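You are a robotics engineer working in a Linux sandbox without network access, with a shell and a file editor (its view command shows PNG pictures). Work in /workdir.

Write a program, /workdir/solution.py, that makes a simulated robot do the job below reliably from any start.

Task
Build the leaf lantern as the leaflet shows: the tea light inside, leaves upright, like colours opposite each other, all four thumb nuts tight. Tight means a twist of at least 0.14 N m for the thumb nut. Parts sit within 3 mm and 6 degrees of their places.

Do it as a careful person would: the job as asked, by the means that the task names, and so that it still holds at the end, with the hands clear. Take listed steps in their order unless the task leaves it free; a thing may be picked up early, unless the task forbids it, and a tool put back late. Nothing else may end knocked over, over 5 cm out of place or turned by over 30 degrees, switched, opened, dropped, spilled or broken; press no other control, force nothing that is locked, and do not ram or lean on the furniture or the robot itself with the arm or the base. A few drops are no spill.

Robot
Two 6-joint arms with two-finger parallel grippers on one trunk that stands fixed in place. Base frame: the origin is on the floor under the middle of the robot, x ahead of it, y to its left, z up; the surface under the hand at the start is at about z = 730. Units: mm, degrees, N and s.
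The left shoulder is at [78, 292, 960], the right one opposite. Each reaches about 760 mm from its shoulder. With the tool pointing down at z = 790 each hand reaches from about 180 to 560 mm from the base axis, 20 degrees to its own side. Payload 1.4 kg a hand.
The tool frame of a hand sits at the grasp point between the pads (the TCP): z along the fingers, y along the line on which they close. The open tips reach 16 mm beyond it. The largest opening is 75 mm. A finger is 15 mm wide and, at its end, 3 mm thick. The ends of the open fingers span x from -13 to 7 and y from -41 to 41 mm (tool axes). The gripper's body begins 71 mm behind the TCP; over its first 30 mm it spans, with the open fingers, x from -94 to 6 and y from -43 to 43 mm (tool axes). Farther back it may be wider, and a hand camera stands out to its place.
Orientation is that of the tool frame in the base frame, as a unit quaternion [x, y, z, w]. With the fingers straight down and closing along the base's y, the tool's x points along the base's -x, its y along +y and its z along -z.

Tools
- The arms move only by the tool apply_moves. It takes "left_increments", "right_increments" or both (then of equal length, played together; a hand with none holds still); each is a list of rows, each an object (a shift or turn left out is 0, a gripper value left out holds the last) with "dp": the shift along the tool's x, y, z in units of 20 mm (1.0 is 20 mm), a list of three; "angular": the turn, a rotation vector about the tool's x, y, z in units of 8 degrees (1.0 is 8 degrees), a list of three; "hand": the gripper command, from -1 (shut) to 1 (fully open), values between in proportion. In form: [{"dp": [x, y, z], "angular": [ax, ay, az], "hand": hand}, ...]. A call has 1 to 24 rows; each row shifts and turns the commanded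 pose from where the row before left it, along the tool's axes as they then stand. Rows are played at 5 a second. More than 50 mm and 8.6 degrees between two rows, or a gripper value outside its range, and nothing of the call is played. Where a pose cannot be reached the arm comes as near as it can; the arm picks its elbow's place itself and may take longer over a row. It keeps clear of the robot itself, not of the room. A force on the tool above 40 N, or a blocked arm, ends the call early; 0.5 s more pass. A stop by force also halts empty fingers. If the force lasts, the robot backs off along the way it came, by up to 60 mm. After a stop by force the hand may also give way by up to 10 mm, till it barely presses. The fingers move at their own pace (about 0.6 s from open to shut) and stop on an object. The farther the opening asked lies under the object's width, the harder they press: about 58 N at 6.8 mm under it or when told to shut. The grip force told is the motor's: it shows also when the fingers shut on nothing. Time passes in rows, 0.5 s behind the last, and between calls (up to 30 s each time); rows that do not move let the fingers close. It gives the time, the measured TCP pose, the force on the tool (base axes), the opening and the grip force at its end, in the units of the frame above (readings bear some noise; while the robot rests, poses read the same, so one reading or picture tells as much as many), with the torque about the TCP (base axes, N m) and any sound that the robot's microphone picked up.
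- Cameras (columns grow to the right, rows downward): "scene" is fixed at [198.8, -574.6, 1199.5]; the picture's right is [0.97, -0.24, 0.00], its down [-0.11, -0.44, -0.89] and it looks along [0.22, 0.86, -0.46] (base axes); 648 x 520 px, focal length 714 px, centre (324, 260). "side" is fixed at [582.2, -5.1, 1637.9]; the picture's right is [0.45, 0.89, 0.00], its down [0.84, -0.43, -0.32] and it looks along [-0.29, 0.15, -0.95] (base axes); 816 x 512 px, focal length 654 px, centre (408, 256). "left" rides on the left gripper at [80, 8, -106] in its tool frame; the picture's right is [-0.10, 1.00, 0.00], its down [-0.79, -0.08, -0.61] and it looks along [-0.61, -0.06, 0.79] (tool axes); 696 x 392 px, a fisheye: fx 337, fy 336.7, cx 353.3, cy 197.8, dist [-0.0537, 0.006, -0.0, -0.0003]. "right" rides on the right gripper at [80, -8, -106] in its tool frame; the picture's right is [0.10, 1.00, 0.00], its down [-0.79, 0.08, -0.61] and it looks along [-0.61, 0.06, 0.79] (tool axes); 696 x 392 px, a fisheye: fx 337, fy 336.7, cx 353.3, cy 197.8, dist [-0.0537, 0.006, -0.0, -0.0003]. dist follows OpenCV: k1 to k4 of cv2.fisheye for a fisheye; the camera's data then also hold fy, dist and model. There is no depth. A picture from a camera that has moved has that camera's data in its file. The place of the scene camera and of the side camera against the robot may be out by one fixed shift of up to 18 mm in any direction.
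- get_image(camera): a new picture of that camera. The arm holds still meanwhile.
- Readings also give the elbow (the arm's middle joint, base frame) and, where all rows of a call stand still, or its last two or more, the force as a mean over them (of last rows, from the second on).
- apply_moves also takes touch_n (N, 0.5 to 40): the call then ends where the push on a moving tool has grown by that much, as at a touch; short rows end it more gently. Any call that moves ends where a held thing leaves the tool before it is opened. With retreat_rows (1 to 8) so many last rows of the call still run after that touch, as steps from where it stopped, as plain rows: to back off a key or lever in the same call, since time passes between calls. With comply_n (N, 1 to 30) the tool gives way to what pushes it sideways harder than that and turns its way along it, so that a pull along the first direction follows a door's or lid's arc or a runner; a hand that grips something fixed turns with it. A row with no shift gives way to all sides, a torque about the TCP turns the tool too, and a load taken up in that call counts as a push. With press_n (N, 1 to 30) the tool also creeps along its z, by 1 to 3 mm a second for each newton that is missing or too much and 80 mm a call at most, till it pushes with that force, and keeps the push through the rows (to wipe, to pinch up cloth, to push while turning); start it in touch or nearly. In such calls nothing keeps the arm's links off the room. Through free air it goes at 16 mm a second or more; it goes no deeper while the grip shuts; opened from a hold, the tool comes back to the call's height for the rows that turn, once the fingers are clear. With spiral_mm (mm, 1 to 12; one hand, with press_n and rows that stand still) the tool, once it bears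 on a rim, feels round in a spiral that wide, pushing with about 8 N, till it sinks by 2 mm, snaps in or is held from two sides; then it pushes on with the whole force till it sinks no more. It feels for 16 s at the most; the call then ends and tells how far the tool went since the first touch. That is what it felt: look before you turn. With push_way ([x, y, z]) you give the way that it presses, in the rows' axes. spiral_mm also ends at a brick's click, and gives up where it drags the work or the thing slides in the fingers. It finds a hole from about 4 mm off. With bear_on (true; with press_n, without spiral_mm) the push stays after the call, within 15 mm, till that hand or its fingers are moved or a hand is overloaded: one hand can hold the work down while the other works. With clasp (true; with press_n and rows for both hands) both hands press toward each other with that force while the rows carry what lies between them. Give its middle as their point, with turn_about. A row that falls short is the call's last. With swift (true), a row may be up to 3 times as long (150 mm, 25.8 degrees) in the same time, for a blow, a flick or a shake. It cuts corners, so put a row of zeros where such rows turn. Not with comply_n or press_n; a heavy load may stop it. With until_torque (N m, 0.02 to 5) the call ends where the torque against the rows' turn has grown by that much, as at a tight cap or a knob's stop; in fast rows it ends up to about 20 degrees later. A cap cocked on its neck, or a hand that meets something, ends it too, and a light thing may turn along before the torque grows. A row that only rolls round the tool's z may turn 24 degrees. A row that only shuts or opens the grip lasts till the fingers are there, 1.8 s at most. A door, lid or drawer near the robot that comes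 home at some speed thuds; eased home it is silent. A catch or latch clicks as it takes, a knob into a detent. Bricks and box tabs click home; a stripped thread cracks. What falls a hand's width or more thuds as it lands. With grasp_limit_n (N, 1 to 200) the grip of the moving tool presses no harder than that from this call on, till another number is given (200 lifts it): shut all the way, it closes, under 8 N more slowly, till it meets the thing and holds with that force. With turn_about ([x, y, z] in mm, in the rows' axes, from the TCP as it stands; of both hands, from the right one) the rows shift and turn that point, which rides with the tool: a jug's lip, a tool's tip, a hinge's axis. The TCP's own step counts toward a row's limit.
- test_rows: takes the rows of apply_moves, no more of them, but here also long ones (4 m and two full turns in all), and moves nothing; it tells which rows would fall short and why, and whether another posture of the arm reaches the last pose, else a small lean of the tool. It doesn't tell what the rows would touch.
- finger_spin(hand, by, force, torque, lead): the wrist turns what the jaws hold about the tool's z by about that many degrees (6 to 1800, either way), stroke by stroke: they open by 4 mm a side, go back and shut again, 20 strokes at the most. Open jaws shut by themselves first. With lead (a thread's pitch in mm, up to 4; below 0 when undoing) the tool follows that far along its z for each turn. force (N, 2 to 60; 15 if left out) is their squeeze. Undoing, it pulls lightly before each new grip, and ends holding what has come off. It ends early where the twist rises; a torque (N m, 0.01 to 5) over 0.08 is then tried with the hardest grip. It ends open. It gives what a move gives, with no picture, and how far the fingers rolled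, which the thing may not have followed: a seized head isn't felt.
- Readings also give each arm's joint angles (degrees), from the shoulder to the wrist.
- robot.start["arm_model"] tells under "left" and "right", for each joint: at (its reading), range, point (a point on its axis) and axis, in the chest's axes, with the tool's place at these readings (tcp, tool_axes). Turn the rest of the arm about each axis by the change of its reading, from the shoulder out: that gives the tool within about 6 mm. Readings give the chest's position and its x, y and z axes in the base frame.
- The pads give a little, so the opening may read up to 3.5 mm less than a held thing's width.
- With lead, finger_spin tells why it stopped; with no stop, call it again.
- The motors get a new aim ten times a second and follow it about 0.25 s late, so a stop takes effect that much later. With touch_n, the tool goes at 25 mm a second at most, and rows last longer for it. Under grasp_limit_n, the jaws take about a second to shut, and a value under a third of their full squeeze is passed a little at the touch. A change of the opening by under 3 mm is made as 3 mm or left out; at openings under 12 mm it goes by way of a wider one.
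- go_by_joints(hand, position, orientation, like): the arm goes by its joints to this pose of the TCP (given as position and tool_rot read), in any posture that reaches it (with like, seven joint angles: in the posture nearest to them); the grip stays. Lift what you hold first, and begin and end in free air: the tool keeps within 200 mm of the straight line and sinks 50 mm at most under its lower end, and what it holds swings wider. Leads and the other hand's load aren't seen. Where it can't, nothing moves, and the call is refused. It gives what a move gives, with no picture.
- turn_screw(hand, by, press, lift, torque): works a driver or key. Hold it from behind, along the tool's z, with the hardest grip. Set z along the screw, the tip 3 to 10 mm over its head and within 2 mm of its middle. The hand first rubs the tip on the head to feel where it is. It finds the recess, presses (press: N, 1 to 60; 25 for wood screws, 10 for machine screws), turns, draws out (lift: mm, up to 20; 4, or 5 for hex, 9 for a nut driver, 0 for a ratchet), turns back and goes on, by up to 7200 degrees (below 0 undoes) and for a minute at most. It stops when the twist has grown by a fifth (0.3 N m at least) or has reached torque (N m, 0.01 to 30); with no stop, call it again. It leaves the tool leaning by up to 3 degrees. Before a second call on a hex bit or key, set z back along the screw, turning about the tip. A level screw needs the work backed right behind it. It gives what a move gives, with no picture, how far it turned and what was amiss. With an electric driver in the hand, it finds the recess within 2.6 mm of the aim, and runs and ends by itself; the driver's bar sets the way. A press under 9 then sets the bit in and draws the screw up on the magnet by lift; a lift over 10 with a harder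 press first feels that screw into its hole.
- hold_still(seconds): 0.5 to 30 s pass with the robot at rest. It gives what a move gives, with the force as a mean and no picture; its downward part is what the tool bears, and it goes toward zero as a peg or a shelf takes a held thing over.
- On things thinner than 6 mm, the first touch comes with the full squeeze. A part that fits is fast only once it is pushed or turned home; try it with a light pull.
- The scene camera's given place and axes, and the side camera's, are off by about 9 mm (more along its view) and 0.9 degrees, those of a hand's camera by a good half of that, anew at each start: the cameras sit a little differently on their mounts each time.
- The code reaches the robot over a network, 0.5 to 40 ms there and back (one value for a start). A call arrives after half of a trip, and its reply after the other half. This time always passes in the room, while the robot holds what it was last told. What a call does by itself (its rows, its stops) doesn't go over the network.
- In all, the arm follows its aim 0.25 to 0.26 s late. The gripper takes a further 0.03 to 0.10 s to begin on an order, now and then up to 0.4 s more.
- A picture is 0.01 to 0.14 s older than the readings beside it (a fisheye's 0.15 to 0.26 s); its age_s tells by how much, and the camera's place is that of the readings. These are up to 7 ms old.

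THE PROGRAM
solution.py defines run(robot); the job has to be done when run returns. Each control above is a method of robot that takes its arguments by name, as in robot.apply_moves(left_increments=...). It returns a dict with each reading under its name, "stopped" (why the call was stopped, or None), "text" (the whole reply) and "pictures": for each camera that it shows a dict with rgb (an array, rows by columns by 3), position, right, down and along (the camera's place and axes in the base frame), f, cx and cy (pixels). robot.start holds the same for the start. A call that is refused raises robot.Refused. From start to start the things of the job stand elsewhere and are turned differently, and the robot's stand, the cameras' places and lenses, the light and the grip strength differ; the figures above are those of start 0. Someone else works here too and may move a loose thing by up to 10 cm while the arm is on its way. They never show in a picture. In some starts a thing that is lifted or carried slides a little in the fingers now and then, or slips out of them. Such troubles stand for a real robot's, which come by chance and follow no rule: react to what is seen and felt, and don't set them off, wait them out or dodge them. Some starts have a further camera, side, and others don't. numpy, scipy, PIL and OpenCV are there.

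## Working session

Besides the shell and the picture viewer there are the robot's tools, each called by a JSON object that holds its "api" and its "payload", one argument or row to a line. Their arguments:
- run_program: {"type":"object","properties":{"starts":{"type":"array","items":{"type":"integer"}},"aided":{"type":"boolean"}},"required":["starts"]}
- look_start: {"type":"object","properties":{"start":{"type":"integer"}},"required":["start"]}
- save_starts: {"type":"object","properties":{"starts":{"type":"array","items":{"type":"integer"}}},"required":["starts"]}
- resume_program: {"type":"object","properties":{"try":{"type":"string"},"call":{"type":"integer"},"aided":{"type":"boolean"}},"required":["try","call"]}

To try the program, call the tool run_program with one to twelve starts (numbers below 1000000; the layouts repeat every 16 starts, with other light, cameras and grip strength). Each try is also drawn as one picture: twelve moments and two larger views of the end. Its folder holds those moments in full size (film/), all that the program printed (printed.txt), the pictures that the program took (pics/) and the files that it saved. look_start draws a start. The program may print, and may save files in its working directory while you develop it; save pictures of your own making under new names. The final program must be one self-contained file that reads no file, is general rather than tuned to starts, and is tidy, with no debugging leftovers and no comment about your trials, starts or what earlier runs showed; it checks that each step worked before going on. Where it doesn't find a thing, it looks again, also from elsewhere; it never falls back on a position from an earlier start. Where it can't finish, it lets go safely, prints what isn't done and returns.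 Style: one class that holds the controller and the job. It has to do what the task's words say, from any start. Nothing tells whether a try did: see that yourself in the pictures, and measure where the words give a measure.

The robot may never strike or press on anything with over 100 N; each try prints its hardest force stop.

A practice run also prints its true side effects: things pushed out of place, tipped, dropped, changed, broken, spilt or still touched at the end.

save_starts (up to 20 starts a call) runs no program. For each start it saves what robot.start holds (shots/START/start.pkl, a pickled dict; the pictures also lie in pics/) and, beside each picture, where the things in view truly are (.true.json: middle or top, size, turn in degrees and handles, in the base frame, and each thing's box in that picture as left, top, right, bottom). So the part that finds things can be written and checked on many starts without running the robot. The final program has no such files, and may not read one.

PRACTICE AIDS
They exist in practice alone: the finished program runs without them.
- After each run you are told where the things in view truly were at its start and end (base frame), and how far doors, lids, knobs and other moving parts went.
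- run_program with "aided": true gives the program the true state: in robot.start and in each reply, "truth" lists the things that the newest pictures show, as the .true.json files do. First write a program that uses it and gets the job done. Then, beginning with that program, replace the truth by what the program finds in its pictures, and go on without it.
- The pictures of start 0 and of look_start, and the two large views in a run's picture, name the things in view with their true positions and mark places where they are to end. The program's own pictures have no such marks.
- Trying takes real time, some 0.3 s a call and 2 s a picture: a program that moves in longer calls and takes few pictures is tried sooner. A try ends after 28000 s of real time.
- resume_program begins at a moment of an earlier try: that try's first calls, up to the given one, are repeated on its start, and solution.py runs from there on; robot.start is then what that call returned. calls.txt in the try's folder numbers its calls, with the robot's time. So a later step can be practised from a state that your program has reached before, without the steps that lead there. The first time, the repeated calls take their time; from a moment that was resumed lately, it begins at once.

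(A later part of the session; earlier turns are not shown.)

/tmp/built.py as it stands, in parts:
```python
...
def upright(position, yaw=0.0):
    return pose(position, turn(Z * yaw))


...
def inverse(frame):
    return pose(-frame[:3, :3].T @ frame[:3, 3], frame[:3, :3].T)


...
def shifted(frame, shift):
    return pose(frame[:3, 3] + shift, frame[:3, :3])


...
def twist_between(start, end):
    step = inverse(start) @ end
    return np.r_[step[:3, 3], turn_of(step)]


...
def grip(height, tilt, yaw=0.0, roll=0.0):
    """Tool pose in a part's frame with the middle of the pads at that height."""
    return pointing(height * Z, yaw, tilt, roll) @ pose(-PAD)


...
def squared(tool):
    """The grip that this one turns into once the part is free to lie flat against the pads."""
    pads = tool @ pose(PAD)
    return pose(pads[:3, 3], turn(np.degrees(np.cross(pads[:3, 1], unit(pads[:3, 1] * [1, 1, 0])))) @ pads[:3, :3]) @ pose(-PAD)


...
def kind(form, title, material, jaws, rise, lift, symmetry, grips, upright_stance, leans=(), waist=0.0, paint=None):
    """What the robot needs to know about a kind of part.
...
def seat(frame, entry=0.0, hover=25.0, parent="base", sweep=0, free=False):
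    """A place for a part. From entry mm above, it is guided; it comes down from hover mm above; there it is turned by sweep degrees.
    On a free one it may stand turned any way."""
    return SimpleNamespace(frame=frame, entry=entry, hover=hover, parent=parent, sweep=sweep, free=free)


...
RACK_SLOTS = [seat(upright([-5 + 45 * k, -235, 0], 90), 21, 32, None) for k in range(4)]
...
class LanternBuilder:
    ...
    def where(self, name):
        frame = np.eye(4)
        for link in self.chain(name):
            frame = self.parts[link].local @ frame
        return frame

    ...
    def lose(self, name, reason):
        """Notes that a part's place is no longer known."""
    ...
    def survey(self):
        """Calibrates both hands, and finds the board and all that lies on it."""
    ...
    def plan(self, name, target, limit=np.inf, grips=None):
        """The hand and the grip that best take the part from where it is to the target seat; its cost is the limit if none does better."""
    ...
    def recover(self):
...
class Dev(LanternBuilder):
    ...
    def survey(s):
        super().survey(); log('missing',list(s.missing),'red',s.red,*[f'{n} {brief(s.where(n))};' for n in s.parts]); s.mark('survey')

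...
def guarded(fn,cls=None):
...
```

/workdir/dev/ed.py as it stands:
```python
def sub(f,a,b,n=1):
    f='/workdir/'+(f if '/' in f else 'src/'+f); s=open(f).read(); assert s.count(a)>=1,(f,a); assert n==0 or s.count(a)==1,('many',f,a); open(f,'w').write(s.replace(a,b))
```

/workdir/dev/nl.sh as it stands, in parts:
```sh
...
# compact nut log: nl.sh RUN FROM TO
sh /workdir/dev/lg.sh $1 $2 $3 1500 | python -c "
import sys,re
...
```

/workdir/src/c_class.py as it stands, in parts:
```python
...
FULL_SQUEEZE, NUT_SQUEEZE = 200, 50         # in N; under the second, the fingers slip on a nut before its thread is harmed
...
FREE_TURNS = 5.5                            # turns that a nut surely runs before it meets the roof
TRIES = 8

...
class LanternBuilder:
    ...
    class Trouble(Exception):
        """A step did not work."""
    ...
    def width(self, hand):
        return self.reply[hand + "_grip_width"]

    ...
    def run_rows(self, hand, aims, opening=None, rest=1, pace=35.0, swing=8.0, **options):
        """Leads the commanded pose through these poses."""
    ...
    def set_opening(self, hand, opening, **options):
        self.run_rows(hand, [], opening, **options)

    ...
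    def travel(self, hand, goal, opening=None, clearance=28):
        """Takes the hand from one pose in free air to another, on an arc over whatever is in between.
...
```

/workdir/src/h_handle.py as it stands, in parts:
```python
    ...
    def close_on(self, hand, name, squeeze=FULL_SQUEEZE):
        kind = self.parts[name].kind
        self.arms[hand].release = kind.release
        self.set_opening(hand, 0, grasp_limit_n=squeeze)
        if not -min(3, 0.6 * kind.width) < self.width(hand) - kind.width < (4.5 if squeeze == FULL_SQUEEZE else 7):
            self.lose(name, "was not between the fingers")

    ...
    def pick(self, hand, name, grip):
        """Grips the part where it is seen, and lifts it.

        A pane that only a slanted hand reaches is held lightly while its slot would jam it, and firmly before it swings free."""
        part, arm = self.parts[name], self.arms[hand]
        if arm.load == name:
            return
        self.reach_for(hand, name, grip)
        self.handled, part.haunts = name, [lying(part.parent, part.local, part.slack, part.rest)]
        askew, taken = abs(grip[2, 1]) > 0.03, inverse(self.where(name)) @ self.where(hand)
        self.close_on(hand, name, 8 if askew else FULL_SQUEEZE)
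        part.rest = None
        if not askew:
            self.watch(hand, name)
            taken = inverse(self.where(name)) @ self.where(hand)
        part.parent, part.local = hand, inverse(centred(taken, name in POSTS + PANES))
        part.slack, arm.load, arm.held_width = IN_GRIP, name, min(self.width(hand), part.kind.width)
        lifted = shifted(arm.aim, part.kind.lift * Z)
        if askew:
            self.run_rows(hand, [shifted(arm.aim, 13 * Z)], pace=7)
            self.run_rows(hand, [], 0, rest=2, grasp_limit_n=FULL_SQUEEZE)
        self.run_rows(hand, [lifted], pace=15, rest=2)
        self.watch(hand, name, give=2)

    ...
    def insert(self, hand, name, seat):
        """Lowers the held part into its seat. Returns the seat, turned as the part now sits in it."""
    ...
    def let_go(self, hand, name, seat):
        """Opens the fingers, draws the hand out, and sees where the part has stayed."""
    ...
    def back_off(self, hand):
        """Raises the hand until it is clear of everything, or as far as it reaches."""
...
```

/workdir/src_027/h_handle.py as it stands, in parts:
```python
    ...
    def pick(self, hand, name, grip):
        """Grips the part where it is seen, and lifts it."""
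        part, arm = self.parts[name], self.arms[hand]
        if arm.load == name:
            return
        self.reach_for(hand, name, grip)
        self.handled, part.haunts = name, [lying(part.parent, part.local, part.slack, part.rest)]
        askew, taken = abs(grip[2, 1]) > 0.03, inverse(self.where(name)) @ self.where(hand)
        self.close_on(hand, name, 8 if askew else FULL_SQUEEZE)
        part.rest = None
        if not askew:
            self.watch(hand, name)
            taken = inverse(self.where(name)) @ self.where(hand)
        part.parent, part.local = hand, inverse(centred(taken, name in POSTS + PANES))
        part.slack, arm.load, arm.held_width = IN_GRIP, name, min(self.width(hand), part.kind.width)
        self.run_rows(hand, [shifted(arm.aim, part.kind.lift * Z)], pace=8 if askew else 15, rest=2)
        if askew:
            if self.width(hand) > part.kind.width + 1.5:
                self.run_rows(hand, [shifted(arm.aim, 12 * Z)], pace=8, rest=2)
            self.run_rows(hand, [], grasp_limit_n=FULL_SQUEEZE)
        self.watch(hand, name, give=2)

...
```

```bash
cd /workdir; cat dev/devmix.py; cat dev/lg.sh; cat dev/ed.py; sh dev/lg.sh 028_start43 40 75 170
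```

```text
# ======== dev only
import pickle, time
np.set_printoptions(suppress=True,linewidth=220,precision=2)
LOG=open('log.txt','a') if __name__!='off' else None
def log(*a):
    if LOG: print(*a,file=LOG,flush=True)
class Spy:
    def __init__(s,robot): s._r=robot; s.n=0; s.start=robot.start; s.Refused=robot.Refused; s.truth=robot.start.get('truth')
    def __getattr__(s,k):
        f=getattr(s._r,k)
        def g(**kw):
            r=f(**kw); s.n+=1
            if r.get('truth'): s.truth=r['truth']
            if k!='get_image':
                h='left' if ('left_increments' in kw or kw.get('hand')=='left') else 'right'
                o={a:b for a,b in kw.items() if 'increments' not in a}
                log(f'  #{s.n}',k,h,len(kw.get(h+'_increments',[])),o,'t',r.get('clock'),'w',r.get(h+'_grip_width'),'F',r.get(h+'_force'),'T',r.get(h+'_torque'),(r.get('stopped') or '')[:260],{a:b for a,b in r.items() if a not in s.start and 'mean' not in a and 'allow' not in a and a!='truth' and 'stopped' not in a } or '')
            return r
        return g
class Dev(LanternBuilder):
    def state(s):
        def pk(parts): return {n:dict({k:v for k,v in vars(p).items() if k not in('form','kind')},kind=next((k for k in KINDS if KINDS[k] is p.kind),None)) for n,p in parts.items()}
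        return dict(parts=pk(s.parts),missing=pk(s.missing),arms=s.arms,reply={k:v for k,v in s.reply.items() if k not in('pictures','text','truth')},
                    rest={k:v for k,v in vars(s).items() if k not in('parts','arms','reply','robot','missing','rng')})
    def restore(s,st):
        forms=dict(boar=board_shape,room=room_shape,plat=platform_shape)
        s.arms=st['arms']; s.reply=st['reply']; vars(s).update(st['rest'])
        def un(parts):
            out={}
            for n,p in parts.items():
                if n=='z': continue
                k=KINDS.get(p.get('kind') or n.rstrip('0123'))
                out[n]=SimpleNamespace(**dict({'haunts':[],'lost_at':p['local'][:3,3]},**dict(p,kind=k)),form=gripper_shape(s.arms[n].opening) if n in HANDS else k.form if k else forms[n[:4]]())
            return out
        s.parts=un(st['parts']); s.missing=un(st.get('missing',{}))
    def keep(s,tag,**kw):
        with open('states.pkl','ab') as f: pickle.dump(dict(tag=tag,n=s.robot.n,state=s.state(),**kw),f)
    def run_rows(s,hand,aims,*a,**k):
        A=s.arms[hand]; b=(A.aim,s.reading(hand))
        try: return super().run_rows(hand,aims,*a,**k)
        finally:
            with open('moves.pkl','ab') as f: pickle.dump((s.robot.n,hand,*b,A.aim,s.reading(hand),s.reply[hand+'_force'],s.reply[hand+'_joint angles']),f)
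    def snap(s,hand):
        v=super().snap(hand); v.n=s.robot.n; return v
    def study(s,views,names,reaches=(6,3,2),slack=None):
        if LOG: s.keep('study',views=[(v.hand,v.n,{k:x for k,x in v.lens.items() if k!='rgb'},getattr(v,'eye',None),None if v.hand else np.packbits(v.inside)) for v in views],names=names,reaches=reaches,slack=slack)
        b={n:s.parts[n].local for n in s.parts}
        f=super().study(views,names,reaches,slack)
        log('   look',[(v.hand,v.n) for v in views],'board %.2f'%s.parts['board'].support,*[f'{v.hand} {twist_between(b[v.hand],s.parts[v.hand].local)}' for v in views if v.hand],
            *['| %s %.2f/%d %s'%(n,s.parts[n].support,s.parts[n].marks,twist_between(b[n],s.parts[n].local)) for n in names if s.parts[n].marks>5])
        return f
    def resume(s,run,n):
        f=open(f'/workdir/runs/{run}/states.pkl','rb')
        while True:
            d=pickle.load(f)
            if d['tag']=='mark' and d['n']==n: break
        s.restore(d['state']); s.robot.n=n
        s.note(s.robot.start)
    def mark(s,t=''):
        s.keep('mark'); log('== MARK',s.robot.n,t,'t=%.0f'%s.reply['clock']); print(t,s.robot.n,end='; ')
    def attempt(s,step,*a):
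        def g(*a):
            try: return step(*a)
            except s.Trouble as e: log('!! TROUBLE',s.robot.n,e); print('[!%d %s]'%(s.robot.n,str(e)[:70]),end=' '); raise
        r=super().attempt(g,*a); s.mark(r if isinstance(r,str) else getattr(step,'__name__','')[:5]); return r
    def stroke(s,plan,*a):
        r=super().stroke(plan,*a); log('   stroke',plan.name,tuple(map(float,a)),'felt [%.2f]'%r,'left %.2f/%.2f'%(s.parts[plan.name].local[2,3]-NUT_DOWN,s.turned[plan.name])); return r
    def survey(s):
        super().survey(); log('missing',list(s.missing),'red',s.red,*[f'{n} {brief(s.where(n))};' for n in s.parts]); s.mark('survey')

def brief(a):
    if isinstance(a,np.ndarray) and a.shape==(4,4): return f'<{a[:3,3]} z{a[:3,2]} yaw {yaw_of(a):.0f}>'
    if isinstance(a,SimpleNamespace) and hasattr(a,'cost'): return '{'+' '.join(f'{k}={brief(v)}' for k,v in vars(a).items())+'}'
    if isinstance(a,(list,tuple)): return '['+' '.join(brief(x) for x in a[:6])+']'
    if isinstance(a,SimpleNamespace) and hasattr(a,'entry'): return 'seat'+brief(a.frame)
    if callable(a) or isinstance(a,SimpleNamespace): return '.'
    if isinstance(a,float): return '%.2f'%a
    return str(a)[:80]
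def trace(name,pre=True,post=False):
    f=getattr(LanternBuilder,name,None)
    if f is None: return
    def g(s,*a,**k):
        if pre: log('>>',name,*map(brief,a),*[f'{x}={brief(y)}' for x,y in k.items()])
        t=time.time(); r=f(s,*a,**k)
        if post: log('<<',name,*([] if pre else [x for x in a if isinstance(x,str)]),brief(r),'%.1fs'%(time.time()-t))
        return r
    g.__name__=name; setattr(Dev,name,g)
for n in 'pick insert let_go line_up lose install search drag_base carry_lantern pin_down set_aside fetch tighten run_down take_fallen start_nut recover clear_site travel back_off bar'.split(): trace(n)
for n in 'plan offset lookout locate choose_site plan_aside plan_righting plan_strokes regain follow_board'.split(): trace(n,False,True)
def guarded(fn,cls=None):
    def run(robot):
        s=(cls or Dev)(Spy(robot)); t=time.time()
        try: fn(s)
        except Exception as e:
            import traceback; log(traceback.format_exc()); print('EXC',s.robot.n,repr(e)[:200])
        print('%.0f s real, %.0f cpu'%(time.time()-t,time.process_time()))
    return run

def resumed(run_,n,until=None):
    """continues the job from a mark"""
    @guarded
    def run(s):
        s.resume(run_,n); s.turned=dict(dict.fromkeys(NUTS,0.),**s.turned); s.twists=dict({k:[] for k in NUTS},**s.twists)
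        Dev.survey=lambda s:None
        if s.robot.n>0 and any(k in s.family('base') for k in POSTS):
            Dev.clear_site=lambda s:None; Dev.drag_base=lambda s,site:None; Dev.choose_site=lambda s:s.site
        if length(s.site-pose(MAT)).max()>1e-6: Dev.choose_site=lambda s:s.site
        for step in s.build():
            if step==until: break
    return run

class Dropper(Dev):
    """lets chosen carries end in a drop, for practice"""
    odds={}; most=1
    def __init__(s,robot):
        super().__init__(robot); s.fuse=None; s.drops={}; s.rescue=False
        s.rng=np.random.default_rng(int(abs(sum(robot.start['left_joint angles']+robot.start['right_joint angles'])*1000+robot.start['pictures']['scene']['rgb'].sum()))%2**31)
        call=robot.apply_moves
        def moves(**k):
            h='left' if 'left_increments' in k else 'right'; rows=k[h+'_increments']
            if s.fuse is not None and s.arms[h].load:
                for i,r in enumerate(rows):
                    s.fuse-=length(np.array(r['dp']))>.2
                    if s.fuse<0:
                        s.fuse=None; w=s.width(h); log('** DROP',s.arms[h].load); print('*drop',end=' ')
                        call(**{h+'_increments':rows[:i]+[dict(r,hand=(w+6)/37.5-1)]})
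                        return dict(call(**{h+'_increments':[{'hand':-1}]}),stopped='the held thing left the tool')
            return call(**k)
        robot.apply_moves=moves
    def fetch(s,names,seat):
        s.fuse=None; return super().fetch(names,seat)
    def set_aside(s,*a):
        s.rescue=True; s.fuse=None
        try: return super().set_aside(*a)
        finally: s.rescue=False
    def pick(s,hand,name,grip):
        k=name.rstrip('0123')
        if not s.rescue and name not in s.drops and s.arms[hand].load!=name:
            s.drops[name]=s.rng.random()<s.odds.get(k,0)
            if s.drops[name]: s.fuse=int(s.rng.integers(2,13))
        return super().pick(hand,name,grip)
    def let_go(s,*a): s.fuse=None; return super().let_go(*a)
    def start_nut(s,*a): s.fuse=None; return super().start_nut(*a)
    def locate(s,name,views,*a):
        r=super().locate(name,views,*a)
        if r and not a: log('** FOUND',name,brief(s.where(name)),s.parts[name].parent,'%.2f'%s.parts[name].support); print('@%s %.0f,%.0f,%.0f L%.0f'%(name,*place(s.where(name),s.parts[name].kind.middle),lean_of(s.where(name))),end=' ')
        return r
#!/bin/sh
# lg.sh RUN FROM TO : compact log between call numbers
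awk -v a=$2 -v b=$3 '/^  #/{n=substr($1,2)+0} n>=a&&n<=b' /workdir/runs/$1/log.txt | sed -E 's/apply_moves //; s/ \{\} / /; s/\[ +/[/g; s/ +/ /g; s/-?0\. /0 /g; s/-?0\.\]/0]/g; s/ T \[[^]]*\]//' | cut -c1-${4:-230}
def sub(f,a,b,n=1):
    f='/workdir/'+(f if '/' in f else 'src/'+f); s=open(f).read(); assert s.count(a)>=1,(f,a); assert n==0 or s.count(a)==1,('many',f,a); open(f,'w').write(s.replace(a,b))
 #40 right 2 t 74.2 w 21.8 F [-2.4, -0.4, 0.9] 
 #41 right 2 t 75.1 w 21.8 F [0.5, -0.5, -0.2] 
 #42 right 2 t 76.1 w 21.8 F [-1.2, -0.4, 0.0] 
 #43 right 1 {'grasp_limit_n': 8} t 77.9 w 5.0 F [2.8, -0.6, 6.1] 
 #44 right 3 t 79.1 w 5.6 F [-0.6, -0.4, -7.1] 
 #45 right 2 {'grasp_limit_n': 200} t 80.0 w 4.3 F [0.5, 0.9, -4.9] 
 #46 right 4 t 81.3 w 2.6 F [-0.9, -0.1, -11.3] 
<< follow_board False 0.0s
 look [('right', 47)] board 0.29 right [-0.06 -0.14 0.06 0.03 0 0 ] | pane3 0.44/94 [-0.89 1.43 0.16 0.83 0.35 -0.67]
<< regain pane3 True 0.3s
<< follow_board False 0.0s
 look [('right', 47)] board 0.31 right [0 0 0 0 0 0] | pane3 0.70/83 [0.1 0.02 0.21 0.02 -0.13 0 ]
>> travel right <[-133.85 -78.57 156.76] z[0.02 0.26 -0.97] yaw -96>
 #48 right 24 t 86.0 w 18.2 F [-2.9, -3.9, -12.8] stopped in row 18 (right hand): the arm was blocked; the commanded pose is now the measured one {'stops so far': 1}
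>> bar right <[-133.82 -78.32 156.86] z[0.02 0.26 -0.97] yaw -96> did not get there: stopped in row 18 (right hand): the arm was blocked; the comm
>> recover
>> back_off left
>> back_off right
<< plan pane2 {cost=16.35 name=pane2 hand=right grip=<[1.81 0.82 96.71] z[-0.26 -0.12 -0.96] yaw -2> end=<[-116.36 -190.69 60 ] z[0 0 1.] yaw -40> goal=<[-117.75 -189.53 
>> pick right pane2 <[1.81 0.82 96.71] z[-0.26 -0.12 -0.96] yaw -2>
>> travel right <[80.56 -233.08 128.6 ] z[0.16 -0.26 -0.95] yaw 88> 22
>> bar right <[80.56 -233.08 128.6 ] z[0.16 -0.26 -0.95] yaw 88> finds no free way
>> recover
>> back_off left
>> back_off right
== MARK 48 dropped t=86
== MARK 48 looked t=86
```

```bash
cd /workdir; cp -r src src_028; cat > /tmp/e.py <<'E'
import sys; sys.path.insert(0,'/workdir/dev')
from ed import sub
sub('h_handle.py','''        self.close_on(hand, name, 8 if askew else FULL_SQUEEZE)''','''        self.close_on(hand, name, ASKEW_SQUEEZE if askew else FULL_SQUEEZE)''')
sub('h_handle.py','''        lifted = shifted(arm.aim, part.kind.lift * Z)
        if askew:
            self.run_rows(hand, [shifted(arm.aim, 13 * Z)], pace=7)
            self.run_rows(hand, [], 0, rest=2, grasp_limit_n=FULL_SQUEEZE)
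        self.run_rows(hand, [lifted], pace=15, rest=2)
''','''        self.run_rows(hand, [shifted(arm.aim, part.kind.lift * Z)], pace=8 if askew else 15, rest=2)
        if askew:
            self.set_opening(hand, 0, grasp_limit_n=FULL_SQUEEZE)
''')
sub('c_class.py','TRIES = 8','ASKEW_SQUEEZE = 25\nTRIES = 8')
E
python /tmp/e.py
cat > dev/x13.py <<'E'
def job(s):
    global ASKEW_SQUEEZE
    s.survey(); rng=np.random.default_rng(int(s.reply['clock']*1000)+int(abs(s.reply['left_force'][0])*100))
    pl=s.where('platform')
    for k,name in enumerate(('pane0','pane1')):
        spot=upright([-95,-170+110*k,25],rng.uniform(-20,20))
        p=s.plan(name,seat(spot,hover=30,parent=None))
        s.pick(p.hand,name,p.grip); s.travel(p.hand,p.goal)
        s.arms[p.hand].load=None; s.set_opening(p.hand,20)
        with suppress(s.Trouble): s.lose(name,'dropped')
        s.back_off(p.hand)
    for trial,(name,slot,least) in enumerate((('pane3',0,0),('pane2',1,17),('pane2',1,17),('pane3',0,15),('pane2',1,17))):
        if name not in s.parts: continue
        d=rng.choice([5,7,9]); ASKEW_SQUEEZE=int(rng.choice([16+d*1.6,200]))
        grips=[(t/5+abs(r),grip(98-d+9*np.cos(np.radians(t))+7.5*np.sin(np.radians(t)),t,0,r)) for t in (0,5,10,15) for r in range(-21,22) if abs(r)>=least]
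        p=s.plan(name,RACK_SLOTS[slot],grips=grips)
        if not p.hand: print('noplan',name); continue
        print('\n',name,'roll %.0f d %d F %d'%(np.degrees(np.arcsin(p.grip[2,1])),d,ASKEW_SQUEEZE),end=' ')
        try:
            s.pick(p.hand,name,p.grip); print('w',s.width(p.hand),'sup %.2f/%.2f'%(s.parts[name].support,s.parts['board'].support),twist_between(squared(p.grip),inverse(s.parts[name].local)).round(0),end=' ')
            if s.parts['board'].support<.5: raise s.Trouble('board')
            st=s.insert(p.hand,name,RACK_SLOTS[slot]); print(twist_between(squared(p.grip),inverse(s.parts[name].local)).round(0),end=' '); s.let_go(p.hand,name,st); print('ok',end='')
        except s.Trouble as e:
            print('TROUBLE',s.robot.n,e,end='; '); 
            if s.arms['right'].load: s.set_opening('right',20); return
            s.recover()
run=guarded(job)
E
sh dev/mk.sh dev/x13.py
```

```text
(no output)
```

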